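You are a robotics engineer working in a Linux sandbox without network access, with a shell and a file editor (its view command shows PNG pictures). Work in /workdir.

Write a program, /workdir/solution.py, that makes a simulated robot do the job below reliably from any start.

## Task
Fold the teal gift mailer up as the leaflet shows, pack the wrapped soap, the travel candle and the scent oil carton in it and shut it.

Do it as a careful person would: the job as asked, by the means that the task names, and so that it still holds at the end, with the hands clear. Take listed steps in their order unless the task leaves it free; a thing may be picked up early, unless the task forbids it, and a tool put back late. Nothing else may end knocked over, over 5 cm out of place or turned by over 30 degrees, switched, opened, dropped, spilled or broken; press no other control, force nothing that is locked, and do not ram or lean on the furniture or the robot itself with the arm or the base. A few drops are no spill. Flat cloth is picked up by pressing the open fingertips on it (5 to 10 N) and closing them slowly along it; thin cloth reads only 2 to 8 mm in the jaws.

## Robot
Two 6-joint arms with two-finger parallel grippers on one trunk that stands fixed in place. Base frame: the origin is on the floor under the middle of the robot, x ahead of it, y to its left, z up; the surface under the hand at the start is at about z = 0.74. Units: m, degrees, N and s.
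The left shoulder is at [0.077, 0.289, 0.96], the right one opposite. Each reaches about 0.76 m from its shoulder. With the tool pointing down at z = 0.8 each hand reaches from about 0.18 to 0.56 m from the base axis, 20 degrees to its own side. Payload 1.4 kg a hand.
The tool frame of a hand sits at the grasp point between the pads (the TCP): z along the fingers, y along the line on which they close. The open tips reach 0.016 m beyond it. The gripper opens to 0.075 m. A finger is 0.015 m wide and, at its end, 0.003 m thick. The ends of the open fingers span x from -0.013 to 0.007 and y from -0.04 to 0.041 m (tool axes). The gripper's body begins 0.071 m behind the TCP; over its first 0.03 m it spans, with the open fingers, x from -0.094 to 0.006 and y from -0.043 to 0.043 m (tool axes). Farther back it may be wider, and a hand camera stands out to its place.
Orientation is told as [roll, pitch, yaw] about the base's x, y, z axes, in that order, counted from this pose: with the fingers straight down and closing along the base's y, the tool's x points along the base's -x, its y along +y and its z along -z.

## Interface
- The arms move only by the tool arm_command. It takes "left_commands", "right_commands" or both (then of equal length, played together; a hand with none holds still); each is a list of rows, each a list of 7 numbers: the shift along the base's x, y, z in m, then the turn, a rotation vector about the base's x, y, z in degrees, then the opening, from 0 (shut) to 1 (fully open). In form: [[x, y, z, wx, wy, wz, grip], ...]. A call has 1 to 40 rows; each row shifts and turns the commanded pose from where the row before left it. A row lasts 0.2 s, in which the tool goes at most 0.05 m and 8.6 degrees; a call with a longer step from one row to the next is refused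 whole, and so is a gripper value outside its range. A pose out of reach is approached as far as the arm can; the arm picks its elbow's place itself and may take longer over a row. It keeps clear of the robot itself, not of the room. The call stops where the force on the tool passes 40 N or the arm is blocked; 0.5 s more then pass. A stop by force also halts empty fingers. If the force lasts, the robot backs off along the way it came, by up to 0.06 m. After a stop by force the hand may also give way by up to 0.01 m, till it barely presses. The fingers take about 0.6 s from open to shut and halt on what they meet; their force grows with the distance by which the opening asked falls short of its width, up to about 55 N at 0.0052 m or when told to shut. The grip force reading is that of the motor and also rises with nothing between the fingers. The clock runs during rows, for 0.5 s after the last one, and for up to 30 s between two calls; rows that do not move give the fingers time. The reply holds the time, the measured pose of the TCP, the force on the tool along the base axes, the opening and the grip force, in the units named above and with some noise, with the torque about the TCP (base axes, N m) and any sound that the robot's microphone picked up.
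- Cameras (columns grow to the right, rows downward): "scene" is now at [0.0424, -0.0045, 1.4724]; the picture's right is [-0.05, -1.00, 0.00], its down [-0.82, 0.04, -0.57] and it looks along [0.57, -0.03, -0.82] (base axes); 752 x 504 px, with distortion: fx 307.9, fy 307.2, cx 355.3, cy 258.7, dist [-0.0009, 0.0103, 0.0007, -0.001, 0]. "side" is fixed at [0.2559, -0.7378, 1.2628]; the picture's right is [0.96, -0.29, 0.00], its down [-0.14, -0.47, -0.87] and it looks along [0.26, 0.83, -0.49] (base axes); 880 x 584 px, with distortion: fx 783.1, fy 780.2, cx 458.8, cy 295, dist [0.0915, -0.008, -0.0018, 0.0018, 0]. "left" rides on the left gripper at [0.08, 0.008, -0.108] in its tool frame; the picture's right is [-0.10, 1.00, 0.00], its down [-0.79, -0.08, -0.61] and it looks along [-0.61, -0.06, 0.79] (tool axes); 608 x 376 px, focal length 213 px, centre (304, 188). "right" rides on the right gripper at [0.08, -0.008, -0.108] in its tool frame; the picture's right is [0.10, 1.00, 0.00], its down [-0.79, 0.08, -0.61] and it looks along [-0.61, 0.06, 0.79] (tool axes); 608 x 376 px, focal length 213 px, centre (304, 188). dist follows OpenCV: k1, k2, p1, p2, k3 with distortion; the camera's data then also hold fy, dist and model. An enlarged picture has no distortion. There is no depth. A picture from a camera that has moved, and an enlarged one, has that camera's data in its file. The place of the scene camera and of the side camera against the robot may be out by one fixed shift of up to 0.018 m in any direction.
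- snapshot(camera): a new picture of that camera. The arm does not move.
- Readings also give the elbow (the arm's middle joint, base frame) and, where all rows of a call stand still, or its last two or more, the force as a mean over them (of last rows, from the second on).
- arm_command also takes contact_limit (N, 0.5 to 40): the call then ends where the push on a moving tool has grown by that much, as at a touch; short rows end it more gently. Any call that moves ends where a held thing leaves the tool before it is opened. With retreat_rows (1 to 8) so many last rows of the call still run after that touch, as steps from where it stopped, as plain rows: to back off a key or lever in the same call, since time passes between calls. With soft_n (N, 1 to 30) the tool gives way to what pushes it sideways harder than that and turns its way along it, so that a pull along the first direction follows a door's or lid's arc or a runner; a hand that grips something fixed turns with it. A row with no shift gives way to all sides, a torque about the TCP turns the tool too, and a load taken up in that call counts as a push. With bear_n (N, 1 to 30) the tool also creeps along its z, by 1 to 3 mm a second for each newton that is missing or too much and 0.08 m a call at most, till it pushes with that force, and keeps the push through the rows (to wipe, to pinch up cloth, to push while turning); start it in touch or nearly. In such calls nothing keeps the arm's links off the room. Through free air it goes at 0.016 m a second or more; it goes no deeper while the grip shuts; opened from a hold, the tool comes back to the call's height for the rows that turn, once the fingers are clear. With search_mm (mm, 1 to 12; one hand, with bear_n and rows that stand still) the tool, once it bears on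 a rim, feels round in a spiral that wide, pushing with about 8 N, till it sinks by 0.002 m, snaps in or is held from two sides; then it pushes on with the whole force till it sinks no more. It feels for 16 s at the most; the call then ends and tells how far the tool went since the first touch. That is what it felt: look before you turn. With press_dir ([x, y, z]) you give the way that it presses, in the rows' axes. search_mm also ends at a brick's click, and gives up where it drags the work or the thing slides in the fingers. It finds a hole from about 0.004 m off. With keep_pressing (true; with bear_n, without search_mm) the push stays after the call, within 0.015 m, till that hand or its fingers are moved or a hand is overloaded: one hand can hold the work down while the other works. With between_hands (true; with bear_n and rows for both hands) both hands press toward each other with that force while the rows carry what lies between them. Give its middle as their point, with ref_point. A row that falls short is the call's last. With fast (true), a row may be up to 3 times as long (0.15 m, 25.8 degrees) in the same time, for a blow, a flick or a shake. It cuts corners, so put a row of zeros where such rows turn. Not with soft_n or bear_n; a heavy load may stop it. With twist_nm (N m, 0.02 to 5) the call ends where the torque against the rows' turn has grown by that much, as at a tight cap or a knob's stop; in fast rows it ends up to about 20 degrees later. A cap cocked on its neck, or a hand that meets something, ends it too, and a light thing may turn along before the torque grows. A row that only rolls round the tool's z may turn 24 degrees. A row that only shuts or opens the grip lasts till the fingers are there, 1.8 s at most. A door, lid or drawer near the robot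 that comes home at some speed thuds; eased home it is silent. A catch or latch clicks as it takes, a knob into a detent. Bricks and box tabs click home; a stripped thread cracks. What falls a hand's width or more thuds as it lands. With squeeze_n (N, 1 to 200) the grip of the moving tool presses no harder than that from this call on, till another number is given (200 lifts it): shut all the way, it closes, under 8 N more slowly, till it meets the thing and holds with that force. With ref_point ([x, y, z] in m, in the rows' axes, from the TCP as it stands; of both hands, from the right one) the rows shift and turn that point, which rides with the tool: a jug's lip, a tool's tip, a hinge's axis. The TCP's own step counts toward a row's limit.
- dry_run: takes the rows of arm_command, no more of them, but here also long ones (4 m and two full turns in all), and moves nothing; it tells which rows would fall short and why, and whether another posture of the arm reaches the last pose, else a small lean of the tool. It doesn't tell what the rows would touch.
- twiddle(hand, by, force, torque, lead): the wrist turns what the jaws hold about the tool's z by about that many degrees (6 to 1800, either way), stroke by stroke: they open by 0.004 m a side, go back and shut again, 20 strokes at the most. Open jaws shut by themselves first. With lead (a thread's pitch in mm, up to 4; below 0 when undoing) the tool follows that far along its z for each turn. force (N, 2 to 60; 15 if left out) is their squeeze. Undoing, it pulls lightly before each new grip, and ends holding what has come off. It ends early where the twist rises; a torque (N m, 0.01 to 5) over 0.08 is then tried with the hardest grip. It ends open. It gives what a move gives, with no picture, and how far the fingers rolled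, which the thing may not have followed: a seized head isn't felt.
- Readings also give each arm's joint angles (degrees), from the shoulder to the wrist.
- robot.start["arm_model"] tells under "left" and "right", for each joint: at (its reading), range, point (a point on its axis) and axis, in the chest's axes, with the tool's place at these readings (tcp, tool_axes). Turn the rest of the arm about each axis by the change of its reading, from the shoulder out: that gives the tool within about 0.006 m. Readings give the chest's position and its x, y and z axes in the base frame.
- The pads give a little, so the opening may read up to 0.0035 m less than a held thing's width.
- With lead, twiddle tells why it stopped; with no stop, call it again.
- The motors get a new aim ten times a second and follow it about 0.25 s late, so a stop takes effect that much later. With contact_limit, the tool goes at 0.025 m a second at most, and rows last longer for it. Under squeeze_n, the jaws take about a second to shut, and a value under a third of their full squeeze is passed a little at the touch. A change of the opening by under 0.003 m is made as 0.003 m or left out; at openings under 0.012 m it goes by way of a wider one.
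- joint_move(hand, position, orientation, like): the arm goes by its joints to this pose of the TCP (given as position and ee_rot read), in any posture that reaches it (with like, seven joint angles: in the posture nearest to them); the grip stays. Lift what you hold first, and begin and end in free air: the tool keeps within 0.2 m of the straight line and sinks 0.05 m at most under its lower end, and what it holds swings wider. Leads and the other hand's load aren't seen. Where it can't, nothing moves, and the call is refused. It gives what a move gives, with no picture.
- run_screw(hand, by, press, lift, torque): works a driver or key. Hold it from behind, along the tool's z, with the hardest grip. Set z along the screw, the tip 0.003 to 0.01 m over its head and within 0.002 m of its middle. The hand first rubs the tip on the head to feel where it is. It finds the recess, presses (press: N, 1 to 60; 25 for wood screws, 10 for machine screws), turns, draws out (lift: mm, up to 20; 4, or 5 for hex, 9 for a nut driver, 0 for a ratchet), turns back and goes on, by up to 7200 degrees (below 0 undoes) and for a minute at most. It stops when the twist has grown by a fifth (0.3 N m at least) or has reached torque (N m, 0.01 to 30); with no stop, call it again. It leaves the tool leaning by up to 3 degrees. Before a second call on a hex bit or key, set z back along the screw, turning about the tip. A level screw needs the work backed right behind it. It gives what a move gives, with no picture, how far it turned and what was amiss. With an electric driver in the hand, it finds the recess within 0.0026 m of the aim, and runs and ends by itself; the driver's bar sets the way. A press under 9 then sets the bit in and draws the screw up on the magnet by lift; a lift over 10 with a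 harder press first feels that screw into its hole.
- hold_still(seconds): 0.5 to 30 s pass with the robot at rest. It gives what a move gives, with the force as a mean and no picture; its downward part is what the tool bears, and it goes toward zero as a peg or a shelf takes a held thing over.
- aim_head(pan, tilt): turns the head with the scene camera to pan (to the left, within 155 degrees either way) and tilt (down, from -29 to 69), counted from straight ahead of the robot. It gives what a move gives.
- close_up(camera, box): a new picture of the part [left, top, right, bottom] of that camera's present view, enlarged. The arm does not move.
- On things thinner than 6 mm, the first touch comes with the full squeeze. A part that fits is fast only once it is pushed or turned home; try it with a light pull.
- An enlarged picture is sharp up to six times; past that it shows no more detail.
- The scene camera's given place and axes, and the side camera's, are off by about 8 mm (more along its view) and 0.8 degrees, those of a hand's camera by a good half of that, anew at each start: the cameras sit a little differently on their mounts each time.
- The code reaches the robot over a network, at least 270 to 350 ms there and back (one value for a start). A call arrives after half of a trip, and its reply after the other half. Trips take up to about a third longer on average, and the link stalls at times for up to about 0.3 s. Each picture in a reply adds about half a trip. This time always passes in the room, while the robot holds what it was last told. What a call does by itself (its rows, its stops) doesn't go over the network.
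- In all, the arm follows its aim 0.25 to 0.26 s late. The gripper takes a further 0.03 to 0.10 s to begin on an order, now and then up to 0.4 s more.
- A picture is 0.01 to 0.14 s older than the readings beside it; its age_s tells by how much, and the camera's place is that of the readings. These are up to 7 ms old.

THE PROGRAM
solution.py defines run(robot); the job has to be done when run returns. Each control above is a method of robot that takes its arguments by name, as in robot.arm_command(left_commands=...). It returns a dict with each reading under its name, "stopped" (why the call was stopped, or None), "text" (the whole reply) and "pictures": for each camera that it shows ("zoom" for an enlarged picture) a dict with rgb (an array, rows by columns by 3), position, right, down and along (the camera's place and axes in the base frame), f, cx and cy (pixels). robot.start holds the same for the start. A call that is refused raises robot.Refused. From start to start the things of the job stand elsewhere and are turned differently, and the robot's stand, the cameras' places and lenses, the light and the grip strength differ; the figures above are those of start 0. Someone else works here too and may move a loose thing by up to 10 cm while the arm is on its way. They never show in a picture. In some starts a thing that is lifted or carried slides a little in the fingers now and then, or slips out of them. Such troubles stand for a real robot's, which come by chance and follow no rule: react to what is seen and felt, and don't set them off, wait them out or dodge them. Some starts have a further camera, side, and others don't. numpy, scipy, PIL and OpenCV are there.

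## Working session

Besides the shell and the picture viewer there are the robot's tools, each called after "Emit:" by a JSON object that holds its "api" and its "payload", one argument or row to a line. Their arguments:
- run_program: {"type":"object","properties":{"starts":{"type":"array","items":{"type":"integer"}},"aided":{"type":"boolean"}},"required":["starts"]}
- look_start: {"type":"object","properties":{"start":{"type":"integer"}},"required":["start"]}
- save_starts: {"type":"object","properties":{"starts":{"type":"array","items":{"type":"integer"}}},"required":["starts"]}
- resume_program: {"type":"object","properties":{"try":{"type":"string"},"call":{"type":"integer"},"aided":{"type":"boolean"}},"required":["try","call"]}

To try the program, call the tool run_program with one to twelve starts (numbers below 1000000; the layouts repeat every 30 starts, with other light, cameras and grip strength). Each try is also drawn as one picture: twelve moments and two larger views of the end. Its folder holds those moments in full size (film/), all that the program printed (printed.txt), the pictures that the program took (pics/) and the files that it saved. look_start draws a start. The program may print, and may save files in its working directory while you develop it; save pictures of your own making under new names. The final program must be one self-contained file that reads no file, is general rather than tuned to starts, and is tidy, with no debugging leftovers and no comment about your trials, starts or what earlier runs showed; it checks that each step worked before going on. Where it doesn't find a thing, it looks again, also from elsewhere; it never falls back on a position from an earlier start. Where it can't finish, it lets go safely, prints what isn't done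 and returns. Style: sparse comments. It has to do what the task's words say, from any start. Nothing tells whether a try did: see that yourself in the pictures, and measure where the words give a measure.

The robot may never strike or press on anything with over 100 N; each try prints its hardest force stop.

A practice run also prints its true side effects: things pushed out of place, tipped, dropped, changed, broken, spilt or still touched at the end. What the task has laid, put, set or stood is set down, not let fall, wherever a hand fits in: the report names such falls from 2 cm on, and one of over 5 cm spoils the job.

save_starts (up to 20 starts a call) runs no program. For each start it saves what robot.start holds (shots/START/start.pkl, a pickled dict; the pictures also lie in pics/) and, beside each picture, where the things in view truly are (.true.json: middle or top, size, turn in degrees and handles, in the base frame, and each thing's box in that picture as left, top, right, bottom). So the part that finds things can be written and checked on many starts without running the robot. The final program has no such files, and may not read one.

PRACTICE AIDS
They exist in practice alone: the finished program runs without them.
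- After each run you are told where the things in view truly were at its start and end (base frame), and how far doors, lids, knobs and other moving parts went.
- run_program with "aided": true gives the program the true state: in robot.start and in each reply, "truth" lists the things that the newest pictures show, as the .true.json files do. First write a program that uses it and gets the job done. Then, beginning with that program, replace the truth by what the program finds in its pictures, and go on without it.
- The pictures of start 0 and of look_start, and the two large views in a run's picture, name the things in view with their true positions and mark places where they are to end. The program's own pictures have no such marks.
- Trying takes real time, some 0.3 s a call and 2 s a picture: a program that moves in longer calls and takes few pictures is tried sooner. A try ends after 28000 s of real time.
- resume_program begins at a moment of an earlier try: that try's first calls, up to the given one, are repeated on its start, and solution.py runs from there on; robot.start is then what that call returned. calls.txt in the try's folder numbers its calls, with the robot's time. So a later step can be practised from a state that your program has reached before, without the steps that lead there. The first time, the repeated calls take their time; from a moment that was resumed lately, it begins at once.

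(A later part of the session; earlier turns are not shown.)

Emit:
{"api": "run_program", "payload": {
  "starts": [0,2,6,14,26,8],
  "aided": true
}}

```text
start 0: the program ran to its end; ended at 1110 s after 511 calls; force stops 0; side effects: none; picture: runs/063_start0/film.png
truly, at the start (base frame, m): teal gift mailer middle [0.413, 0.13, 0.741], turned -81.0 degrees; wrapped soap middle [0.474, -0.154, 0.759], turned 101.0 degrees; teal gift mailer inside top [0.417, 0.131, 0.743], turned -81.0 degrees; travel candle middle [0.385, -0.163, 0.761], turned 98.0 degrees; scent oil carton middle [0.302, -0.182, 0.761], turned 93.0 degrees; teal gift mailer front wall middle [0.332, 0.117, 0.741], turned to 0.0 degrees (shut 90.0, open 0.0); teal gift mailer left front ear middle [0.316, 0.23, 0.741], turned to -0.0 degrees (shut 90.0, open 0.0); teal gift mailer right front ear middle [0.351, 0.005, 0.741], turned to -0.0 degrees (shut 90.0, open 0.0); teal gift mailer left outer wall middle [0.394, 0.249, 0.741], turned to -0.0 degrees (shut 90.0, open 0.0); teal gift mailer right outer wall middle [0.431, 0.01, 0.741], turned to -0.0 degrees (shut 90.0, open 0.0); teal gift mailer left wall top middle [0.389, 0.28, 0.741], turned to 0.0 degrees (shut 90.0, open 0.0); gift goods board middle [0.385, -0.167, 0.744], turned 98.0 degrees; teal gift mailer back wall middle [0.493, 0.143, 0.741], turned to -0.0 degrees (shut 90.0, open 0.0); teal gift mailer right wall top middle [0.436, -0.02, 0.741], turned to 0.0 degrees (shut 90.0, open 0.0); teal gift mailer left inner wall middle [0.385, 0.31, 0.741], turned to 0.0 degrees (shut 90.0, open 0.0); teal gift mailer left back ear middle [0.474, 0.254, 0.741], turned to 0.0 degrees (shut 90.0,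 open 0.0)
truly, at the end (base frame, m): teal gift mailer middle [0.406, 0.067, 0.741], turned -87.0 degrees; wrapped soap middle [0.402, 0.025, 0.753], turned 3.0 degrees; teal gift mailer inside top [0.41, 0.067, 0.743], turned -87.0 degrees; travel candle middle [0.423, 0.08, 0.755], turned 78.0 degrees; scent oil carton middle [0.398, 0.12, 0.755], turned 5.0 degrees; teal gift mailer left wall top middle [0.401, 0.157, 0.797], turned to 79.7 degrees (shut 90.0, open 0.0); teal gift mailer left front ear middle [0.37, 0.155, 0.768], turned to 89.5 degrees (shut 90.0, open 0.0); teal gift mailer left outer wall middle [0.401, 0.16, 0.769], turned to 89.6 degrees (shut 90.0, open 0.0); gift goods board middle [0.385, -0.167, 0.744], turned 98.0 degrees; teal gift mailer left inner wall middle [0.401, 0.153, 0.771], turned to 99.5 degrees (shut 90.0, open 0.0); teal gift mailer left lid wing middle [0.402, 0.146, 0.774], turned to 99.2 degrees (shut 90.0, open 0.0); teal gift mailer left back ear middle [0.431, 0.159, 0.767], turned to 89.5 degrees (shut 90.0, open 0.0); teal gift mailer front wall middle [0.352, 0.064, 0.769], turned to 89.2 degrees (shut 90.0, open 0.0); teal gift mailer tuck flap middle [0.355, 0.064, 0.768], turned to 88.2 degrees (shut 90.0, open 0.0); teal gift mailer lid middle [0.407, 0.067, 0.794], turned to 91.3 degrees (shut 90.0, open 0.0)
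truly, parts that move: teal gift mailer front wall turns from 90 (shut) to 0 (open) degrees: 0 at the start, 0 to 151.4 on the way, 89.2 at the end; teal gift mailer left front ear turns from 90 (shut) to 0 (open) degrees: -0 at the start, -43.8 to 151.2 on the way, 89.5 at the end; teal gift mailer right front ear turns from 90 (shut) to 0 (open) degrees: -0 at the start, -43.8 to 168.7 on the way, 89.5 at the end; teal gift mailer left outer wall turns from 90 (shut) to 0 (open) degrees: -0 at the start, -0.3 to 90.5 on the way, 89.6 at the end; teal gift mailer right outer wall turns from 90 (shut) to 0 (open) degrees: -0 at the start, -0.1 to 90.5 on the way, 89.6 at the end; teal gift mailer left wall top turns from 90 (shut) to 0 (open) degrees: 0 at the start, -0.7 to 98 on the way, 79.7 at the end; teal gift mailer back wall turns from 90 (shut) to 0 (open) degrees: -0 at the start, -0 to 148.8 on the way, 91.2 at the end; teal gift mailer right wall top turns from 90 (shut) to 0 (open) degrees: 0 at the start, -0.1 to 94.4 on the way, 80.8 at the end
 peak l:[ 63.  50. 106.] F[ 3.9 -2.  -2.5] r:[-10. -90.  64.] F[  0.   -0.5 -16.7] | lid=-12 Lwi=172 | [409.  68.   1.] 
  look 403 [421.3  88.2   1.5] 0.67/203 Lwi=92 Rwi=88 | off [12.3 20.2  0.5] 
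== tuck_in1 call 403 t=910
   tuck_in 1 36
  landed 1.7 r:[-10. -88.  62.] F[ 0.6  0.8 -2.1] | lid=-5 Lwi=94 |  
  bearing r:[ -8. -87.  64.] F[ -0.7  -0.6 -16.2] |  |  
   HALTED the lid does not go down
  ! 422 arm_command stopped in row 4 (left hand): the held thing left the tool; the commanded pose is now the measured one []
  look 427 [414.7  90.1   5.2] 0.66/202 lid=8 | off [12.7 20.1  0.2] lid 8!=3
== fold_wing-2 call 427 t=956
   posture (28, 30) 0.1
  landed -3.2 l:[-8. 87. 64.] F[ 1.1 -1.  -3.4] | back=91 lid=3 tuck=55 |  
  landed -0.3 l:[-13.  90.  63.] F[ 2.4 -2.2 -4.8] |  |  
  bearing l:[-13.  88.  63.] F[ -0.1   0.8 -15.9] |  |  
  peak r:[ 53. -47. 104.] F[ 0.4 -1.   1.3] l:[-13.  88.  63.] F[ -0.1   0.8 -15.9] | lid=-3 Rwi=172 | [406.  67.   3.] 
  look 446 [418.3  87.4   4.1] 0.62/200 lid=2 tuck=56 Rwi=100 | off [12.3 20.4  1.1] 
== fold_wing2 call 446 t=992
  landed 0.5 r:[-10. -90.  62.] F[ 1.2  1.5 -2.6] | back=89 lid=1 Rwi=100 |  
  bearing r:[ -9. -89.  64.] F[  0.2   0.2 -17.4] |  |  
  peak l:[ 58.  49. 107.] F[ 3.6 -1.3 -1.2] r:[ -9. -88.  64.] F[  0.1   0.1 -17.3] | lid=-8 Lwi=172 | [406.  67.   3.] 
  look 463 [418.4  87.4   4. ] 0.66/214 Lwi=98 | off [12.4 20.4  1. ] 
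== tuck_in2 call 463 t=1028
   tuck_in 1 36
  landed 1.7 r:[ -9. -88.  63.] F[ 1.1  1.2 -2.4] | lid=-1 Lwi=99 |  
  bearing r:[ -7. -89.  64.] F[  0.    0.2 -17. ] |  |  
  (74, 4, 6) l:[-18.   1.  66.] F[-2.4  0.3 -3.2] | back=91 lid=80 tuck=98 | [406.  67.   3.] 
  (78, -5, 7) l:[-18.   6.  68.] F[-2.4 -0.  -4.7] | lid=82 tuck=97 | [406.  67.   3.] 
  (85, -6, 8) l:[-19.   6.  64.] F[-1.7  0.  -5.6] | front=89 lid=91 tuck=88 | [406.  67.   3.] 
  look 493 [418.1  87.5   4.1] 0.50/157 lid=37 tuck=67 | off [12.1 20.5  1.1] lid 37!=91 tuck 67!=88
  lid 85.2 92
== press_lid1 call 497 t=1085
  look 503 [417.9  87.3   4.1] 0.41/128 tuck=61 | off [11.9 20.3  1.1] lid 37!=91 tuck 61!=88
  look 505 [417.9  87.4   4.1] 0.44/138 tuck=68 | off [11.9 20.4  1.1] lid 37!=91 tuck 68!=88
  look 507 [417.9  87.3   4.1] 0.40/127 tuck=63 | off [11.9 20.3  1.1] lid 37!=91 tuck 63!=88
  lid 84.9 92
The mailer is folded, packed and shut.
== end call 511 t=1109
END front=89 back=91 lid=91 tuck=88 Lfrea=90 Lbaea=90 Lou=90 Lto=80 Lin=100 Lwi=99 Rfrea=90 Rbaea=90 Rou=90 Rto=81 Rin=98 Rwi=100

start 2: the program ran to its end; ended at 626 s after 258 calls; force stops 0; side effects: none; picture: runs/063_start2/film.png
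truly, at the start (base frame, m): teal gift mailer middle [0.455, 0.201, 0.741], turned -97.0 degrees; wrapped soap middle [0.475, -0.156, 0.759], turned -35.0 degrees; teal gift mailer inside top [0.459, 0.2, 0.743], turned -97.0 degrees; travel candle middle [0.534, -0.087, 0.761], turned -38.0 degrees; scent oil carton middle [0.581, -0.016, 0.761], turned -43.0 degrees; teal gift mailer front wall middle [0.375, 0.211, 0.741], turned to 0.0 degrees (shut 90.0, open 0.0); teal gift mailer right front ear middle [0.361, 0.098, 0.741], turned to -0.0 degrees (shut 90.0, open 0.0); teal gift mailer left front ear middle [0.39, 0.324, 0.741], turned to -0.0 degrees (shut 90.0, open 0.0); teal gift mailer right outer wall middle [0.439, 0.081, 0.741], turned to -0.0 degrees (shut 90.0, open 0.0); teal gift mailer left outer wall middle [0.471, 0.321, 0.741], turned to -0.0 degrees (shut 90.0, open 0.0); teal gift mailer right wall top middle [0.435, 0.05, 0.741], turned to 0.0 degrees (shut 90.0, open 0.0); teal gift mailer left wall top middle [0.475, 0.351, 0.741], turned to 0.0 degrees (shut 90.0, open 0.0); teal gift mailer back wall middle [0.536, 0.19, 0.741], turned to -0.0 degrees (shut 90.0, open 0.0); teal gift mailer right inner wall middle [0.431, 0.02, 0.741], turned to 0.0 degrees (shut 90.0, open 0.0); teal gift mailer right back ear middle [0.52, 0.078, 0.741], turned to 0.0 degrees (shut 90.0, open 0.0); teal gift mailer left inner wall middle [0.479, 0.381, 0.741], turned to 0.0 degrees (shut 90.0, open 0.0)
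truly, at the end (base frame, m): teal gift mailer middle [0.393, 0.098, 0.742], turned -83.0 degrees; wrapped soap middle [0.475, -0.156, 0.759], turned -35.0 degrees; teal gift mailer inside top [0.397, 0.098, 0.743], turned -83.0 degrees; travel candle middle [0.533, -0.087, 0.761], turned -38.0 degrees; scent oil carton middle [0.58, -0.016, 0.761], turned -43.0 degrees; teal gift mailer left inner wall middle [0.37, 0.279, 0.742], turned to -0.0 degrees (shut 90.0, open 0.0); teal gift mailer left wall top middle [0.374, 0.248, 0.742], turned to 0.3 degrees (shut 90.0, open 0.0); teal gift mailer left lid wing middle [0.432, 0.205, 0.85], turned to 11.7 degrees (shut 90.0, open 0.0); teal gift mailer left outer wall middle [0.378, 0.218, 0.742], turned to -0.0 degrees (shut 90.0, open 0.0); teal gift mailer left front ear middle [0.351, 0.184, 0.768], turned to 86.9 degrees (shut 90.0, open 0.0); teal gift mailer left back ear middle [0.413, 0.19, 0.768], turned to 92.5 degrees (shut 90.0, open 0.0); teal gift mailer tuck flap middle [0.45, 0.105, 0.925], turned to 0.0 degrees (shut 90.0, open 0.0); teal gift mailer front wall middle [0.339, 0.091, 0.769], turned to 88.4 degrees (shut 90.0, open 0.0); teal gift mailer lid middle [0.449, 0.105, 0.849], turned to 0.4 degrees (shut 90.0, open 0.0)
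truly, parts that move: teal gift mailer front wall turns from 90 (shut) to 0 (open) degrees: 0 at the start, 0 to 151.6 on the way, 88.4 at the end; teal gift mailer right front ear turns from 90 (shut) to 0 (open) degrees: -0 at the start, -44.1 to 164.2 on the way, 89.5 at the end; teal gift mailer left front ear turns from 90 (shut) to 0 (open) degrees: -0 at the start, -44.1 to 152.7 on the way, 86.9 at the end; teal gift mailer right outer wall turns from 90 (shut) to 0 (open) degrees: -0 at the start, -0.1 to 90.5 on the way, 89.6 at the end; teal gift mailer left outer wall turns from 90 (shut) to 0 (open) degrees: -0 at the start, -0.3 to 0.6 on the way, -0 at the end; teal gift mailer right wall top turns from 90 (shut) to 0 (open) degrees: 0 at the start, 0 to 96.7 on the way, 79.2 at the end; teal gift mailer left wall top turns from 90 (shut) to 0 (open) degrees: 0 at the start, 0 to 0.3 on the way, 0.3 at the end; teal gift mailer back wall turns from 90 (shut) to 0 (open) degrees: -0 at the start, -0 to 149.6 on the way, 88.7 at the end
  look 208 [414.   90.2   6.7] 0.75/231 lid=3 Lfrea=-3 Lbaea=93 Lin=2 Lwi=10 Rwi=1 | off [ 16.  -11.8  -0.3] Lfrea -3!=68
== fold_ears2 call 208 t=514
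  ear 164 l:[-38.  60.  17.] F[-2.  -0.9  0.2] | lid=1 Lfrea=153 Lbaea=93 | [396. 104.   8.] 
  look 221 [410.   85.5   7.4] 0.76/226 Lfrea=88 Lto=4 | off [ 16.  -12.5   0.4] Lto 4!=0
== pry_side1 call 221 t=547
   posture (1, 14) -1.4
  ! 224 arm_command None ["left hand out of reach, approached as far as the arm can: row 15 (row 15: the arm would meet the robot's body; short by 0.006 m and 1.0 degrees)"]
   HALTED row 15 (row 15: the arm would meet the robot's body; short by 0.006 m and 1.0 degrees)
  look 228 [409.8  85.5   7.4] 0.76/228  | off [ 15.8 -12.5   0.4] 
== pry_side2 call 228 t=562
   posture (1, 14) -1.4
  ! 231 arm_command None ["left hand out of reach, approached as far as the arm can: row 14 (row 14: the arm would meet the robot's body; short by 0.004 m and 1.0 degrees)"]
   HALTED row 14 (row 14: the arm would meet the robot's body; short by 0.004 m and 1.0 degrees)
  look 235 [409.1  85.5   7.3] 0.71/212 Lto=1 | off [ 16.1 -12.5   0.3] lid 4!=0
== pry_side3 call 235 t=577
   posture (1, 14) -1.6
  ! 238 arm_command None ["left hand out of reach, approached as far as the arm can: row 15 (row 15: the arm would meet the robot's body; short by 0.006 m and 1.0 degrees)"]
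   HALTED row 15 (row 15: the arm would meet the robot's body; short by 0.006 m and 1.0 degrees)
  look 242 [409.7  85.7   7.4] 0.72/216  | off [ 16.7 -12.3   0.4] 
== pry_side4 call 242 t=592
   posture (1, 14) -1.5
  ! 245 arm_command None ["left hand out of reach, approached as far as the arm can: row 14 (row 14: the arm would meet the robot's body; short by 0.005 m and 1.0 degrees)"]
   HALTED row 14 (row 14: the arm would meet the robot's body; short by 0.005 m and 1.0 degrees)
  look 249 [409.5  85.6   7.4] 0.74/220  | off [ 16.5 -12.4   0.4] 
== pry_side5 call 249 t=607
   posture (1, 14) -1.6
  ! 252 arm_command None ["left hand out of reach, approached as far as the arm can: row 15 (row 15: the arm would meet the robot's body; short by 0.006 m and 1.0 degrees)"]
   HALTED row 15 (row 15: the arm would meet the robot's body; short by 0.006 m and 1.0 degrees)
  look 256 [409.6  85.6   7.4] 0.75/225  | off [ 16.6 -12.4   0.4] 
Not done: the mailer is not folded, not packed, not shut (a side wall does not come up).
== end call 258 t=626
END front=88 back=89 Lfrea=87 Lbaea=92 Lwi=12 Rfrea=90 Rbaea=90 Rou=90 Rto=79 Rin=100

start 6: the program ran to its end; ended at 1249 s after 558 calls; force stops 0; side effects: none; picture: runs/063_start6/film.png
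truly, at the start (base frame, m): teal gift mailer middle [0.383, 0.332, 0.741], turned -63.0 degrees; wrapped soap middle [0.345, -0.182, 0.759], turned -21.0 degrees; teal gift mailer inside top [0.387, 0.334, 0.743], turned -63.0 degrees; travel candle middle [0.384, -0.101, 0.761], turned -24.0 degrees; scent oil carton middle [0.412, -0.02, 0.761], turned -29.0 degrees; teal gift mailer front wall middle [0.311, 0.295, 0.741], turned to 0.0 degrees (shut 90.0, open 0.0); teal gift mailer right front ear middle [0.363, 0.194, 0.741], turned to -0.0 degrees (shut 90.0, open 0.0); teal gift mailer right outer wall middle [0.438, 0.224, 0.741], turned to -0.0 degrees (shut 90.0, open 0.0); teal gift mailer right wall top middle [0.452, 0.197, 0.741], turned to 0.0 degrees (shut 90.0, open 0.0); teal gift mailer back wall middle [0.456, 0.369, 0.741], turned to -0.0 degrees (shut 90.0, open 0.0); teal gift mailer left front ear middle [0.261, 0.397, 0.741], turned to -0.0 degrees (shut 90.0, open 0.0); teal gift mailer right back ear middle [0.506, 0.267, 0.741], turned to 0.0 degrees (shut 90.0, open 0.0); teal gift mailer right inner wall middle [0.466, 0.17, 0.741], turned to 0.0 degrees (shut 90.0, open 0.0); teal gift mailer left outer wall middle [0.329, 0.44, 0.741], turned to -0.0 degrees (shut 90.0, open 0.0); teal gift mailer left wall top middle [0.315, 0.467, 0.741], turned to 0.0 degrees (shut 90.0, open 0.0); teal gift mailer left back ear middle [0.404, 0.469, 0.741], turned to 0.0 degrees (shut 90.0, open 0.0)
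truly, at the end (base frame, m): teal gift mailer middle [0.436, 0.182, 0.741], turned -92.0 degrees; wrapped soap middle [0.43, 0.14, 0.753], turned -1.0 degrees; teal gift mailer inside top [0.44, 0.181, 0.743], turned -92.0 degrees; travel candle middle [0.448, 0.195, 0.755], turned -58.0 degrees; scent oil carton middle [0.432, 0.237, 0.755], turned 0.0 degrees; teal gift mailer left front ear middle [0.409, 0.273, 0.768], turned to 89.5 degrees (shut 90.0, open 0.0); teal gift mailer left wall top middle [0.44, 0.272, 0.797], turned to 85.7 degrees (shut 90.0, open 0.0); teal gift mailer left outer wall middle [0.44, 0.275, 0.769], turned to 89.5 degrees (shut 90.0, open 0.0); teal gift mailer left inner wall middle [0.44, 0.268, 0.77], turned to 93.5 degrees (shut 90.0, open 0.0); teal gift mailer left lid wing middle [0.44, 0.261, 0.774], turned to 98.5 degrees (shut 90.0, open 0.0); teal gift mailer left back ear middle [0.47, 0.27, 0.767], turned to 89.5 degrees (shut 90.0, open 0.0); teal gift mailer front wall middle [0.382, 0.184, 0.769], turned to 89.2 degrees (shut 90.0, open 0.0); teal gift mailer tuck flap middle [0.385, 0.184, 0.768], turned to 88.3 degrees (shut 90.0, open 0.0); teal gift mailer lid middle [0.436, 0.182, 0.794], turned to 91.3 degrees (shut 90.0, open 0.0); teal gift mailer back wall middle [0.489, 0.179, 0.769], turned to 91.3 degrees (shut 90.0, open 0.0); gift goods board middle [0.381, -0.102, 0.744], turned -24.0 degrees
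truly, parts that move: teal gift mailer front wall turns from 90 (shut) to 0 (open) degrees: 0 at the start, 0 to 153.3 on the way, 89.2 at the end; teal gift mailer right front ear turns from 90 (shut) to 0 (open) degrees: -0 at the start, -49.6 to 168.2 on the way, 89.5 at the end; teal gift mailer right outer wall turns from 90 (shut) to 0 (open) degrees: -0 at the start, -0.1 to 90.5 on the way, 89.5 at the end; teal gift mailer right wall top turns from 90 (shut) to 0 (open) degrees: 0 at the start, 0 to 92.2 on the way, 84.3 at the end; teal gift mailer back wall turns from 90 (shut) to 0 (open) degrees: -0 at the start, -0 to 148.9 on the way, 91.3 at the end; teal gift mailer left front ear turns from 90 (shut) to 0 (open) degrees: -0 at the start, -49.6 to 153 on the way, 89.5 at the end; teal gift mailer right back ear turns from 90 (shut) to 0 (open) degrees: 0 at the start, -27.5 to 165.7 on the way, 89.5 at the end; teal gift mailer right inner wall turns from 90 (shut) to 0 (open) degrees: 0 at the start, 0 to 110.5 on the way, 94.9 at the end
bearing r:[-11. -86.  63.] F[ -0.8  -1.4 -15.3] |  |  
   HALTED the lid does not go down
  look 442 [418.6 200.8   1.5] 0.69/233 lid=4 | off [-9.4 17.8  0.5] lid 4!=-0 Lto 80!=86 Lin 100!=94
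== fold_wing-2 call 442 t=1038
  landed -2.3 l:[-10.  88.  64.] F[ 1.4 -0.8 -2.8] | back=91 lid=-0 tuck=55 Lou=90 |  
  landed -1.6 l:[-10.  88.  64.] F[ 1.2 -0.5 -2.6] |  |  
  bearing l:[-9. 87. 66.] F[  0.3   0.4 -17. ] |  |  
  peak r:[ 57. -48. 108.] F[ 2.2  0.7 -0.8] l:[-9. 87. 65.] F[  0.2   0.4 -17. ] | lid=-8 Rwi=172 | [428. 183.   1.] 
  look 459 [418.9 200.5   1.5] 0.74/259 lid=-1 Rwi=99 | off [-9.1 17.5  0.5] Lto 80!=86 Lin 100!=94
== fold_wing2 call 459 t=1072
  landed 1.4 r:[-10. -89.  62.] F[ 0.6  0.7 -1.4] | back=89 lid=-3 Lou=90 Rwi=100 |  
  bearing r:[-10. -85.  63.] F[ -0.7  -1.3 -15.3] |  |  
  peak l:[ 61.  49. 106.] F[ 1.9 -0.1 -1. ] r:[-10. -85.  63.] F[ -0.8  -1.3 -15.2] | lid=-11 Lwi=172 | [429. 183.   1.] 
  look 476 [419.1 200.4   1.3] 0.74/257 Lwi=98 | off [-9.9 17.4  0.3] Lto 80!=86 Lin 100!=94
== tuck_in2 call 476 t=1108
   tuck_in 1 36
  landed 1.0 r:[-11. -89.  62.] F[ 0.8  1.  -1.7] | lid=-3 Lwi=99 |  
  bearing r:[-10. -86.  63.] F[ -0.3  -0.8 -15.9] |  |  
  (74, 4, 6) l:[-7.  1. 72.] F[-3.2 -0.4 -4.7] | back=91 lid=62 tuck=116 | [429. 183.   1.] 
  (78, -5, 7) l:[-7.  4. 77.] F[-2.6 -1.1 -7.4] | lid=61 | [429. 183.   1.] 
  (85, -6, 8) l:[-7.  5. 77.] F[ -1.6  -1.8 -10.4] |  | [429. 183.   1.] 
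  look 508 [419.3 200.4   1.5] 0.60/157 lid=37 tuck=68 | off [-9.7 17.4  0.5] Lto 80!=86 Lin 100!=94
  lid 38.3 70.0
== tuck_in3 call 512 t=1169
   tuck_in 1 36
  landed 0.7 r:[-11. -89.  61.] F[ 0.6  0.7 -1.5] | lid=36 tuck=70 |  
  bearing r:[-10. -86.  63.] F[ -0.4  -0.8 -15.7] |  |  
  (74, 4, 6) l:[-9.  1. 72.] F[-3.  -0.4 -4.9] | lid=70 tuck=103 Rin=95 | [436. 182.  -2.] 
  (78, -5, 7) l:[-11.   6.  68.] F[-3.  -0.2 -4.1] | lid=86 tuck=94 | [436. 182.  -2.] 
  (85, -6, 8) l:[-11.   6.  65.] F[-2.2 -0.3 -5.5] | lid=91 tuck=88 | [436. 182.  -2.] 
  look 544 [426.2 199.1  -2.2] 0.58/164 tuck=77 | off [-9.8 17.1 -0.2] back 88!=91 lid 37!=91 tuck 77!=88 Lto 80!=86 Lin 100!=94
  lid 89.1 92
== press_lid1 call 548 t=1228
  look 554 [426.3 199.1  -2.2] 0.59/159  | off [-9.7 17.1 -0.2] back 88!=91 lid 37!=91 tuck 79!=88 Lto 80!=86 Lin 100!=94
  lid 89.5 92
The mailer is folded, packed and shut.
== end call 558 t=1249
END front=89 back=91 lid=91 tuck=88 Lfrea=90 Lbaea=90 Lou=90 Lto=86 Lin=94 Lwi=98 Rfrea=90 Rbaea=90 Rou=90 Rto=84 Rin=95 Rwi=100

start 14: the program ran to its end; ended at 625 s after 259 calls; force stops 0; side effects: none; picture: runs/063_start14/film.png
truly, at the start (base frame, m): teal gift mailer middle [0.284, 0.31, 0.741], turned -82.0 degrees; wrapped soap middle [0.442, -0.076, 0.759], turned 136.0 degrees; teal gift mailer inside top [0.287, 0.31, 0.743], turned -82.0 degrees; travel candle middle [0.374, -0.135, 0.761], turned 133.0 degrees; scent oil carton middle [0.317, -0.198, 0.761], turned 128.0 degrees; teal gift mailer right outer wall middle [0.3, 0.19, 0.741], turned to -0.0 degrees (shut 90.0, open 0.0); teal gift mailer right back ear middle [0.379, 0.208, 0.741], turned to 0.0 degrees (shut 90.0, open 0.0); teal gift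 mailer right wall top middle [0.304, 0.159, 0.741], turned to 0.0 degrees (shut 90.0, open 0.0); gift goods board middle [0.377, -0.138, 0.744], turned 133.0 degrees; teal gift mailer right inner wall middle [0.309, 0.129, 0.741], turned to 0.0 degrees (shut 90.0, open 0.0); teal gift mailer back wall middle [0.364, 0.321, 0.741], turned to -0.0 degrees (shut 90.0, open 0.0); teal gift mailer right front ear middle [0.22, 0.186, 0.741], turned to -0.0 degrees (shut 90.0, open 0.0); teal gift mailer right lid wing middle [0.458, 0.231, 0.741], turned to 0.0 degrees (shut 90.0, open 0.0); teal gift mailer front wall middle [0.203, 0.298, 0.741], turned to 0.0 degrees (shut 90.0, open 0.0); teal gift mailer lid middle [0.443, 0.332, 0.741], turned to -0.0 degrees (shut 90.0, open 0.0); teal gift mailer left back ear middle [0.347, 0.433, 0.741], turned to 0.0 degrees (shut 90.0, open 0.0)
truly, at the end (base frame, m): teal gift mailer middle [0.401, 0.104, 0.742], turned -82.0 degrees; wrapped soap middle [0.442, -0.076, 0.759], turned 136.0 degrees; teal gift mailer inside top [0.405, 0.104, 0.743], turned -82.0 degrees; travel candle middle [0.374, -0.135, 0.761], turned 133.0 degrees; scent oil carton middle [0.317, -0.198, 0.761], turned 128.0 degrees; teal gift mailer left inner wall middle [0.376, 0.284, 0.742], turned to -0.0 degrees (shut 90.0, open 0.0); teal gift mailer left wall top middle [0.38, 0.254, 0.742], turned to 0.1 degrees (shut 90.0, open 0.0); teal gift mailer left lid wing middle [0.439, 0.212, 0.85], turned to 11.2 degrees (shut 90.0, open 0.0); teal gift mailer left front ear middle [0.357, 0.189, 0.768], turned to 87.8 degrees (shut 90.0, open 0.0); teal gift mailer left outer wall middle [0.384, 0.224, 0.742], turned to -0.0 degrees (shut 90.0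, open 0.0); teal gift mailer left back ear middle [0.419, 0.196, 0.768], turned to 91.8 degrees (shut 90.0, open 0.0); gift goods board middle [0.377, -0.138, 0.744], turned 133.0 degrees; teal gift mailer front wall middle [0.346, 0.096, 0.769], turned to 88.5 degrees (shut 90.0, open 0.0); teal gift mailer tuck flap middle [0.458, 0.112, 0.925], turned to -0.0 degrees (shut 90.0, open 0.0); teal gift mailer lid middle [0.456, 0.111, 0.849], turned to 0.6 degrees (shut 90.0, open 0.0); teal gift mailer back wall middle [0.455, 0.111, 0.769], turned to 88.5 degrees (shut 90.0, open 0.0)
truly, parts that move: teal gift mailer right outer wall turns from 90 (shut) to 0 (open) degrees: -0 at the start, -0.1 to 90.5 on the way, 89.6 at the end; teal gift mailer right back ear turns from 90 (shut) to 0 (open) degrees: 0 at the start, -33.2 to 163.3 on the way, 89.5 at the end; teal gift mailer right wall top turns from 90 (shut) to 0 (open) degrees: 0 at the start, 0 to 98.1 on the way, 78.4 at the end; teal gift mailer right inner wall turns from 90 (shut) to 0 (open) degrees: 0 at the start, -0.4 to 109 on the way, 100.7 at the end; teal gift mailer back wall turns from 90 (shut) to 0 (open) degrees: -0 at the start, -0 to 150.5 on the way, 88.5 at the end; teal gift mailer right front ear turns from 90 (shut) to 0 (open) degrees: -0 at the start, -51.5 to 167.9 on the way, 89.5 at the end; teal gift mailer right lid wing turns from 90 (shut) to 0 (open) degrees: 0 at the start, 0 to 0 on the way, 0 at the end; teal gift mailer front wall turns from 90 (shut) to 0 (open) degrees: 0 at the start, 0 to 153.8 on the way, 88.5 at the end
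4 Lfrea=79 Lbaea=92 Lto=3 Lin=-0 Lwi=11 | off [14.1 17.5 -0.3] lid 4!=1 Lfrea 79!=76
== fold_ears2 call 209 t=515
  ear 164 l:[-39.  59.  17.] F[-1.4 -1.5 -1.2] | Lfrea=154 Lbaea=92 | [405. 109.   9.] 
  look 222 [414.4 121.5   7.5] 0.72/206 back=86 Lfrea=89 | off [13.4 17.5 -0.5] lid 4!=1
== pry_side1 call 222 t=546
   posture (1, 14) -0.6
  ! 225 arm_command None ["left hand out of reach, approached as far as the arm can: row 15 (row 15: the arm would meet the robot's body; short by 0.004 m and 1.0 degrees)"]
   HALTED row 15 (row 15: the arm would meet the robot's body; short by 0.004 m and 1.0 degrees)
  look 229 [414.3 121.3   7.5] 0.73/210  | off [13.3 17.3 -0.5] lid 4!=1
== pry_side2 call 229 t=561
   posture (1, 14) -0.7
  ! 232 arm_command None ["left hand out of reach, approached as far as the arm can: row 15 (row 15: the arm would meet the robot's body; short by 0.003 m and 1.0 degrees)"]
   HALTED row 15 (row 15: the arm would meet the robot's body; short by 0.003 m and 1.0 degrees)
  look 236 [414.3 121.3   7.5] 0.72/207  | off [13.3 17.3 -0.5] lid 4!=1
== pry_side3 call 236 t=577
   posture (1, 14) -0.6
  ! 239 arm_command None ["left hand out of reach, approached as far as the arm can: row 15 (row 15: the arm would meet the robot's body; short by 0.006 m and 1.0 degrees)"]
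   HALTED row 15 (row 15: the arm would meet the robot's body; short by 0.006 m and 1.0 degrees)
  look 243 [414.4 121.3   7.5] 0.72/207  | off [13.4 17.3 -0.5] lid 4!=1
== pry_side4 call 243 t=592
   posture (1, 14) -0.6
  ! 246 arm_command None ["left hand out of reach, approached as far as the arm can: row 15 (row 15: the arm would meet the robot's body; short by 0.004 m and 1.0 degrees)"]
   HALTED row 15 (row 15: the arm would meet the robot's body; short by 0.004 m and 1.0 degrees)
  look 250 [414.4 121.3   7.5] 0.74/211 Lin=-4 | off [13.4 17.3 -0.5] lid 4!=1 Lto 4!=0 Lin -4!=-0
== pry_side5 call 250 t=606
   posture (1, 14) -0.6
  ! 253 arm_command None ["left hand out of reach, approached as far as the arm can: row 15 (row 15: the arm would meet the robot's body; short by 0.005 m and 1.0 degrees)"]
   HALTED row 15 (row 15: the arm would meet the robot's body; short by 0.005 m and 1.0 degrees)
  look 257 [414.4 121.3   7.6] 0.72/206 Lin=-1 | off [13.4 17.3 -0.4] lid 4!=1
Not done: the mailer is not folded, not packed, not shut (a side wall does not come up).
== end call 259 t=625
END front=88 back=88 Lfrea=88 Lbaea=92 Lwi=11 Rfrea=90 Rbaea=90 Rou=90 Rto=78 Rin=101

start 26: the program ran to its end; ended at 1046 s after 483 calls; force stops 0; side effects: none; picture: runs/063_start26/film.png
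truly, at the start (base frame, m): teal gift mailer middle [0.334, 0.128, 0.741], turned -126.0 degrees; wrapped soap middle [0.279, -0.395, 0.759], turned 5.0 degrees; teal gift mailer inside top [0.337, 0.126, 0.743], turned -126.0 degrees; travel candle middle [0.28, -0.305, 0.761], turned 2.0 degrees; scent oil carton middle [0.27, -0.22, 0.761], turned -3.0 degrees; teal gift mailer right outer wall middle [0.263, 0.03, 0.741], turned to -0.0 degrees (shut 90.0, open 0.0); teal gift mailer right wall top middle [0.245, 0.005, 0.741], turned to 0.0 degrees (shut 90.0, open 0.0); gift goods board middle [0.276, -0.305, 0.744], turned 2.0 degrees; teal gift mailer right inner wall middle [0.227, -0.019, 0.741], turned to 0.0 degrees (shut 90.0, open 0.0); teal gift mailer right back ear middle [0.332, -0.011, 0.741], turned to 0.0 degrees (shut 90.0, open 0.0); teal gift mailer right front ear middle [0.202, 0.083, 0.741], turned to -0.0 degrees (shut 90.0, open 0.0); teal gift mailer back wall middle [0.4, 0.081, 0.741], turned to -0.0 degrees (shut 90.0, open 0.0); teal gift mailer front wall middle [0.268, 0.176, 0.741], turned to 0.0 degrees (shut 90.0, open 0.0); teal gift mailer right lid wing middle [0.406, -0.049, 0.741], turned to 0.0 degrees (shut 90.0, open 0.0); teal gift mailer lid middle [0.465, 0.034, 0.741], turned to -0.0 degrees (shut 90.0, open 0.0); teal gift mailer left outer wall middle [0.405, 0.226, 0.741], turned to -0.0 degrees (shut 90.0, open 0.0)
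truly, at the end (base frame, m): teal gift mailer middle [0.41, 0.083, 0.741], turned -91.0 degrees; wrapped soap middle [0.408, 0.039, 0.753], turned -1.0 degrees; teal gift mailer inside top [0.414, 0.083, 0.743], turned -91.0 degrees; travel candle middle [0.424, 0.095, 0.755], turned -63.0 degrees; scent oil carton middle [0.402, 0.138, 0.755], turned 0.0 degrees; gift goods board middle [0.276, -0.305, 0.744], turned 2.0 degrees; teal gift mailer left front ear middle [0.38, 0.174, 0.768], turned to 89.5 degrees (shut 90.0, open 0.0); teal gift mailer left wall top middle [0.411, 0.173, 0.797], turned to 85.8 degrees (shut 90.0, open 0.0); teal gift mailer left outer wall middle [0.411, 0.177, 0.769], turned to 89.5 degrees (shut 90.0, open 0.0); teal gift mailer left inner wall middle [0.411, 0.17, 0.77], turned to 93.5 degrees (shut 90.0, open 0.0); teal gift mailer left lid wing middle [0.412, 0.163, 0.774], turned to 95.6 degrees (shut 90.0, open 0.0); teal gift mailer left back ear middle [0.441, 0.173, 0.767], turned to 89.5 degrees (shut 90.0, open 0.0); teal gift mailer front wall middle [0.355, 0.084, 0.769], turned to 89.4 degrees (shut 90.0, open 0.0); teal gift mailer tuck flap middle [0.358, 0.084, 0.768], turned to 88.0 degrees (shut 90.0, open 0.0); teal gift mailer lid middle [0.41, 0.083, 0.794], turned to 91.5 degrees (shut 90.0, open 0.0)
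truly, parts that move: teal gift mailer right outer wall turns from 90 (shut) to 0 (open) degrees: -0 at the start, -0.1 to 90.5 on the way, 89.6 at the end; teal gift mailer right wall top turns from 90 (shut) to 0 (open) degrees: 0 at the start, 0 to 96.1 on the way, 80.2 at the end; teal gift mailer right inner wall turns from 90 (shut) to 0 (open) degrees: 0 at the start, -0.1 to 110.7 on the way, 98.9 at the end; teal gift mailer right back ear turns from 90 (shut) to 0 (open) degrees: 0 at the start, -27.8 to 166.1 on the way, 89.5 at the end; teal gift mailer right front ear turns from 90 (shut) to 0 (open) degrees: -0 at the start, -44.4 to 167.3 on the way, 89.5 at the end; teal gift mailer back wall turns from 90 (shut) to 0 (open) degrees: -0 at the start, -0 to 149.1 on the way, 91.1 at the end; teal gift mailer front wall turns from 90 (shut) to 0 (open) degrees: 0 at the start, 0 to 151.5 on the way, 89.4 at the end; teal gift mailer right lid wing turns from 90 (shut) to 0 (open) degrees: 0 at the start, 0 to 172 on the way, 97 at the end
 [413.  86.   1.] 
  look 375 [426.1  74.3   0.3] 0.60/193 lid=-4 tuck=54 | off [ 13.1 -11.7  -0.7] 
== fold_wing-1 call 375 t=861
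  landed -2.6 l:[-10.  87.  63.] F[ 1.1 -0.8 -3.1] | back=89 lid=-6 tuck=55 |  
  landed -1.2 l:[-11.  89.  63.] F[ 1.1 -0.6 -2.9] |  |  
  bearing l:[-9. 89. 64.] F[ -0.1   0.2 -17. ] |  |  
  peak r:[ 62. -49. 105.] F[ 2.7  0.4 -0.9] l:[-10.  89.  64.] F[ -0.2   0.5 -16.9] | back=86 lid=-15 Lto=86 Lin=94 Rwi=172 | [410.  84.  -2.] 
  look 407 [423.7  72.6  -2.1] 0.59/197 Rwi=95 | off [ 13.7 -11.4  -0.1] Lto 80!=86 Lin 100!=94
== fold_wing1 call 407 t=914
  landed 0.8 r:[-10. -89.  62.] F[ 1.   1.4 -2.6] | back=89 lid=-6 Rwi=97 |  
  bearing r:[ -9. -88.  64.] F[ -0.2  -0.1 -16.6] |  |  
  peak l:[ 65.  49. 108.] F[ 1.8 -0.2 -0.6] r:[ -9. -88.  64.] F[ -0.2  -0.1 -16.7] | lid=-15 Lwi=172 | [409.  85.  -1.] 
  look 431 [422.4  72.9  -1.2] 0.56/176 Lwi=96 | off [ 13.4 -12.1  -0.2] Lto 80!=86 Lin 100!=94
== tuck_in1 call 431 t=959
   tuck_in 1 36
  landed 1.3 r:[-10. -89.  63.] F[ 1.3  1.8 -2.9] | lid=-6 Lwi=96 |  
  bearing r:[ -8. -88.  64.] F[ -0.1   0.2 -16.9] |  |  
  (74, 4, 6) l:[-11.   2.  72.] F[-2.8 -0.7 -5.1] | back=91 lid=66 tuck=106 | [409.  84.  -1.] 
  (78, -5, 7) l:[-12.   4.  75.] F[-2.5 -0.9 -7.2] | lid=68 tuck=103 | [409.  84.  -1.] 
  (85, -6, 8) l:[-12.   5.  73.] F[-1.6 -1.4 -9.2] | lid=72 tuck=102 | [409.  84.  -1.] 
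  look 459 [422.5  72.8  -1.2] 0.44/87 lid=40 tuck=85 | off [ 13.5 -11.2  -0.2] lid 40!=72 tuck 85!=102 Lto 80!=86 Lin 100!=94
  look 461 [422.6  72.8  -1.2] 0.43/87 tuck=-13 | off [ 13.6 -11.2  -0.2] lid 39!=72 tuck -13!=102 Lto 80!=86 Lin 100!=94
  look 463 [406.4  86.  -41. ] 0.07/18 lid=65 tuck=75 | off [ -2.6   2.  -40. ] lid 65!=72 tuck 75!=102 Lto 80!=86 Lin 100!=94
  look 465 [422.5  72.8  -1.2] 0.47/85 lid=38 tuck=-9 | off [ 13.5 -11.2  -0.2] lid 38!=72 tuck -9!=102 Lto 80!=86 Lin 100!=94
  lid 75.4 72.8
== press_lid1 call 469 t=1021
  look 475 [422.9  71.6  -1.1] 0.45/107 tuck=71 | off [ 12.9 -11.4  -0.1] lid 37!=92 tuck 71!=88 Lto 80!=86 Lin 100!=94
  look 477 [422.9  71.6  -1.1] 0.44/105  | off [ 12.9 -11.4  -0.1] lid 37!=92 tuck 73!=88 Lto 80!=86 Lin 100!=94
  look 479 [421.3  71.7  -1.1] 0.37/101 lid=66 tuck=6 | off [ 11.3 -11.3  -0.1] lid 66!=92 tuck 6!=88 Lto 80!=86 Lin 100!=94
  lid 90.6 88
The mailer is folded, packed and shut.
== end call 483 t=1046
END front=89 back=91 lid=92 tuck=88 Lfrea=90 Lbaea=90 Lou=90 Lto=86 Lin=94 Lwi=96 Rfrea=90 Rbaea=90 Rou=90 Rto=80 Rin=99 Rwi=97

start 8: the program ran to its end; ended at 1263 s after 604 calls; force stops 0; side effects: none; picture: runs/063_start8/film.png
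truly, at the start (base frame, m): teal gift mailer middle [0.454, 0.151, 0.741], turned -71.0 degrees; wrapped soap middle [0.524, -0.142, 0.759], turned -63.0 degrees; teal gift mailer inside top [0.458, 0.152, 0.743], turned -71.0 degrees; travel candle middle [0.607, -0.108, 0.761], turned -66.0 degrees; scent oil carton middle [0.682, -0.066, 0.761], turned -71.0 degrees; teal gift mailer front wall middle [0.377, 0.124, 0.741], turned to 0.0 degrees (shut 90.0, open 0.0); teal gift mailer right front ear middle [0.416, 0.017, 0.741], turned to -0.0 degrees (shut 90.0, open 0.0); teal gift mailer left front ear middle [0.34, 0.231, 0.741], turned to -0.0 degrees (shut 90.0, open 0.0); teal gift mailer right inner wall middle [0.515, -0.021, 0.741], turned to 0.0 degrees (shut 90.0, open 0.0); teal gift mailer left outer wall middle [0.413, 0.265, 0.741], turned to -0.0 degrees (shut 90.0, open 0.0); teal gift mailer right wall top middle [0.505, 0.008, 0.741], turned to 0.0 degrees (shut 90.0, open 0.0); teal gift mailer right outer wall middle [0.494, 0.037, 0.741], turned to -0.0 degrees (shut 90.0, open 0.0); teal gift mailer left wall top middle [0.403, 0.294, 0.741], turned to 0.0 degrees (shut 90.0, open 0.0); teal gift mailer left inner wall middle [0.393, 0.323, 0.741], turned to 0.0 degrees (shut 90.0, open 0.0); teal gift mailer back wall middle [0.531, 0.178, 0.741], turned to -0.0 degrees (shut 90.0, open 0.0); teal gift mailer left back ear middle [0.492, 0.285, 0.741], turned to 0.0 degrees (shut 90.0, open 0.0)
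truly, at the end (base frame, m): teal gift mailer middle [0.408, 0.106, 0.741], turned -84.0 degrees; wrapped soap middle [0.409, 0.06, 0.753], turned -174.0 degrees; teal gift mailer inside top [0.412, 0.106, 0.743], turned -84.0 degrees; travel candle middle [0.425, 0.116, 0.755], turned -78.0 degrees; scent oil carton middle [0.398, 0.155, 0.755], turned -173.0 degrees; teal gift mailer left lid wing middle [0.401, 0.186, 0.822], turned to 94.3 degrees (shut 90.0, open 0.0); teal gift mailer left wall top middle [0.398, 0.195, 0.797], turned to 82.0 degrees (shut 90.0, open 0.0); teal gift mailer left front ear middle [0.367, 0.192, 0.768], turned to 89.5 degrees (shut 90.0, open 0.0); teal gift mailer left outer wall middle [0.397, 0.199, 0.769], turned to 89.5 degrees (shut 90.0, open 0.0); teal gift mailer left inner wall middle [0.398, 0.192, 0.77], turned to 97.1 degrees (shut 90.0, open 0.0); teal gift mailer left back ear middle [0.428, 0.199, 0.767], turned to 89.5 degrees (shut 90.0, open 0.0); teal gift mailer tuck flap middle [0.369, 0.102, 0.86], turned to 78.8 degrees (shut 90.0, open 0.0); teal gift mailer lid middle [0.425, 0.108, 0.835], turned to 42.3 degrees (shut 90.0, open 0.0); teal gift mailer front wall middle [0.354, 0.1, 0.769], turned to 89.5 degrees (shut 90.0, open 0.0); teal gift mailer back wall middle [0.461, 0.112, 0.769], turned to 90.9 degrees (shut 90.0, open 0.0)
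truly, parts that move: teal gift mailer front wall turns from 90 (shut) to 0 (open) degrees: 0 at the start, 0 to 151.9 on the way, 89.5 at the end; teal gift mailer right front ear turns from 90 (shut) to 0 (open) degrees: -0 at the start, -45.7 to 166.8 on the way, 89.5 at the end; teal gift mailer left front ear turns from 90 (shut) to 0 (open) degrees: -0 at the start, -45.7 to 153.8 on the way, 89.5 at the end; teal gift mailer right inner wall turns from 90 (shut) to 0 (open) degrees: 0 at the start, -0.1 to 110.2 on the way, 98.3 at the end; teal gift mailer left outer wall turns from 90 (shut) to 0 (open) degrees: -0 at the start, -0.3 to 90.5 on the way, 89.5 at the end; teal gift mailer right wall top turns from 90 (shut) to 0 (open) degrees: 0 at the start, -0.6 to 95.6 on the way, 80.9 at the end; teal gift mailer right outer wall turns from 90 (shut) to 0 (open) degrees: -0 at the start, -0.1 to 90.5 on the way, 89.6 at the end; teal gift mailer left wall top turns from 90 (shut) to 0 (open) degrees: 0 at the start, -0.8 to 98.2 on the way, 82 at the end
84 | off [18.9 10.2  1. ] lid 37!=29 tuck -14!=79 Lwi 84!=94
  lid 28.9 80.0
== tuck_in2 call 463 t=1036
   tuck_in 1 36
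  landed 2.1 r:[-10. -88.  62.] F[ 1.   1.2 -1.7] | back=90 lid=29 tuck=79 |  
  landed 1.4 r:[-11. -89.  62.] F[ 0.9  0.8 -1.3] |  |  
  bearing r:[-10. -87.  63.] F[ -0.3  -0.8 -15.6] |  |  
  (74, 4, 6) l:[-10.   2.  74.] F[-2.7 -1.3 -6.1] | lid=61 tuck=110 | [407. 105.   6.] 
  (78, -5, 7) l:[-12.   5.  77.] F[-2.3 -1.7 -8.4] | lid=63 tuck=107 | [407. 105.   6.] 
  (85, -6, 8) l:[-12.   5.  75.] F[ -1.6  -2.  -10. ] | lid=69 tuck=106 | [407. 105.   6.] 
  look 497 [425.9 115.1   6.9] 0.57/129 tuck=83 | off [18.9 10.1  0.9] tuck 83!=79 Lwi 84!=94
  lid 40.5 81.4
== tuck_in3 call 501 t=1096
   tuck_in 1 36
  landed 1.9 r:[-11. -88.  62.] F[ 1.3  1.3 -2. ] | lid=39 tuck=79 |  
  bearing r:[-11. -85.  63.] F[ -0.1  -0.6 -15.9] |  |  
  (74, 4, 6) l:[-11.   3.  73.] F[-2.7 -1.2 -5.9] | lid=64 tuck=108 | [407. 105.   6.] 
  (78, -5, 7) l:[-13.   6.  74.] F[-2.6 -1.2 -7.1] | lid=68 tuck=105 | [407. 105.   6.] 
  (85, -6, 8) l:[-13.   6.  74.] F[ -1.5  -2.2 -10.2] | lid=71 | [407. 105.   6.] 
  look 531 [426.2 115.2   6.9] 0.51/126 tuck=80 | off [19.2 10.2  0.9] lid 36!=41 Lwi 84!=94
  lid 42.8 80.7
== tuck_in4 call 535 t=1151
   tuck_in 1 36
  landed 1.4 r:[-12. -89.  62.] F[ 0.6  0.8 -1.7] | lid=41 tuck=79 Rto=81 |  
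  bearing r:[-10. -87.  64.] F[  0.   -0.  -16.6] |  |  
  (74, 4, 6) l:[-12.   2.  72.] F[-3.  -0.6 -5.1] | lid=67 tuck=106 | [407. 105.   6.] 
  (78, -5, 7) l:[-14.   5.  74.] F[-2.2 -1.2 -7.2] | lid=71 tuck=103 | [407. 105.   6.] 
  (85, -6, 8) l:[-13.   5.  74.] F[-1.6 -1.8 -9.8] |  | [407. 105.   6.] 
  look 566 [426.4 115.3   6.8] 0.56/126  | off [19.4 10.3  0.8] lid 36!=42 Lwi 84!=94
  lid 44.8 79.6
== tuck_in5 call 570 t=1207
   tuck_in 1 36
  landed 0.1 r:[-12. -90.  62.] F[ 0.8  1.2 -1.9] | lid=42 tuck=79 |  
  bearing r:[-11. -87.  63.] F[ -0.3  -0.5 -16. ] |  |  
  (74, 4, 6) l:[-11.   1.  73.] F[-2.7 -0.7 -5.5] | lid=64 tuck=109 | [407. 105.   6.] 
  (78, -5, 7) l:[-12.   4.  74.] F[-2.4 -1.  -7.2] | lid=68 tuck=106 | [407. 105.   6.] 
  (85, -6, 8) l:[-12.   3.  75.] F[-1.7 -1.6 -9.7] |  | [407. 105.   6.] 
  look 598 [426.8 115.6   6.8] 0.54/135  | off [18.8  9.6  0.8] lid 36!=42 Lwi 84!=94
  lid 44.3 80.9
Not done: the mailer is not shut (the lid does not shut).
== end call 604 t=1263
END front=90 back=91 lid=42 tuck=79 Lfrea=90 Lbaea=90 Lou=90 Lto=82 Lin=97 Lwi=94 Rfrea=90 Rbaea=90 Rou=90 Rto=81 Rin=98 Rwi=96
```

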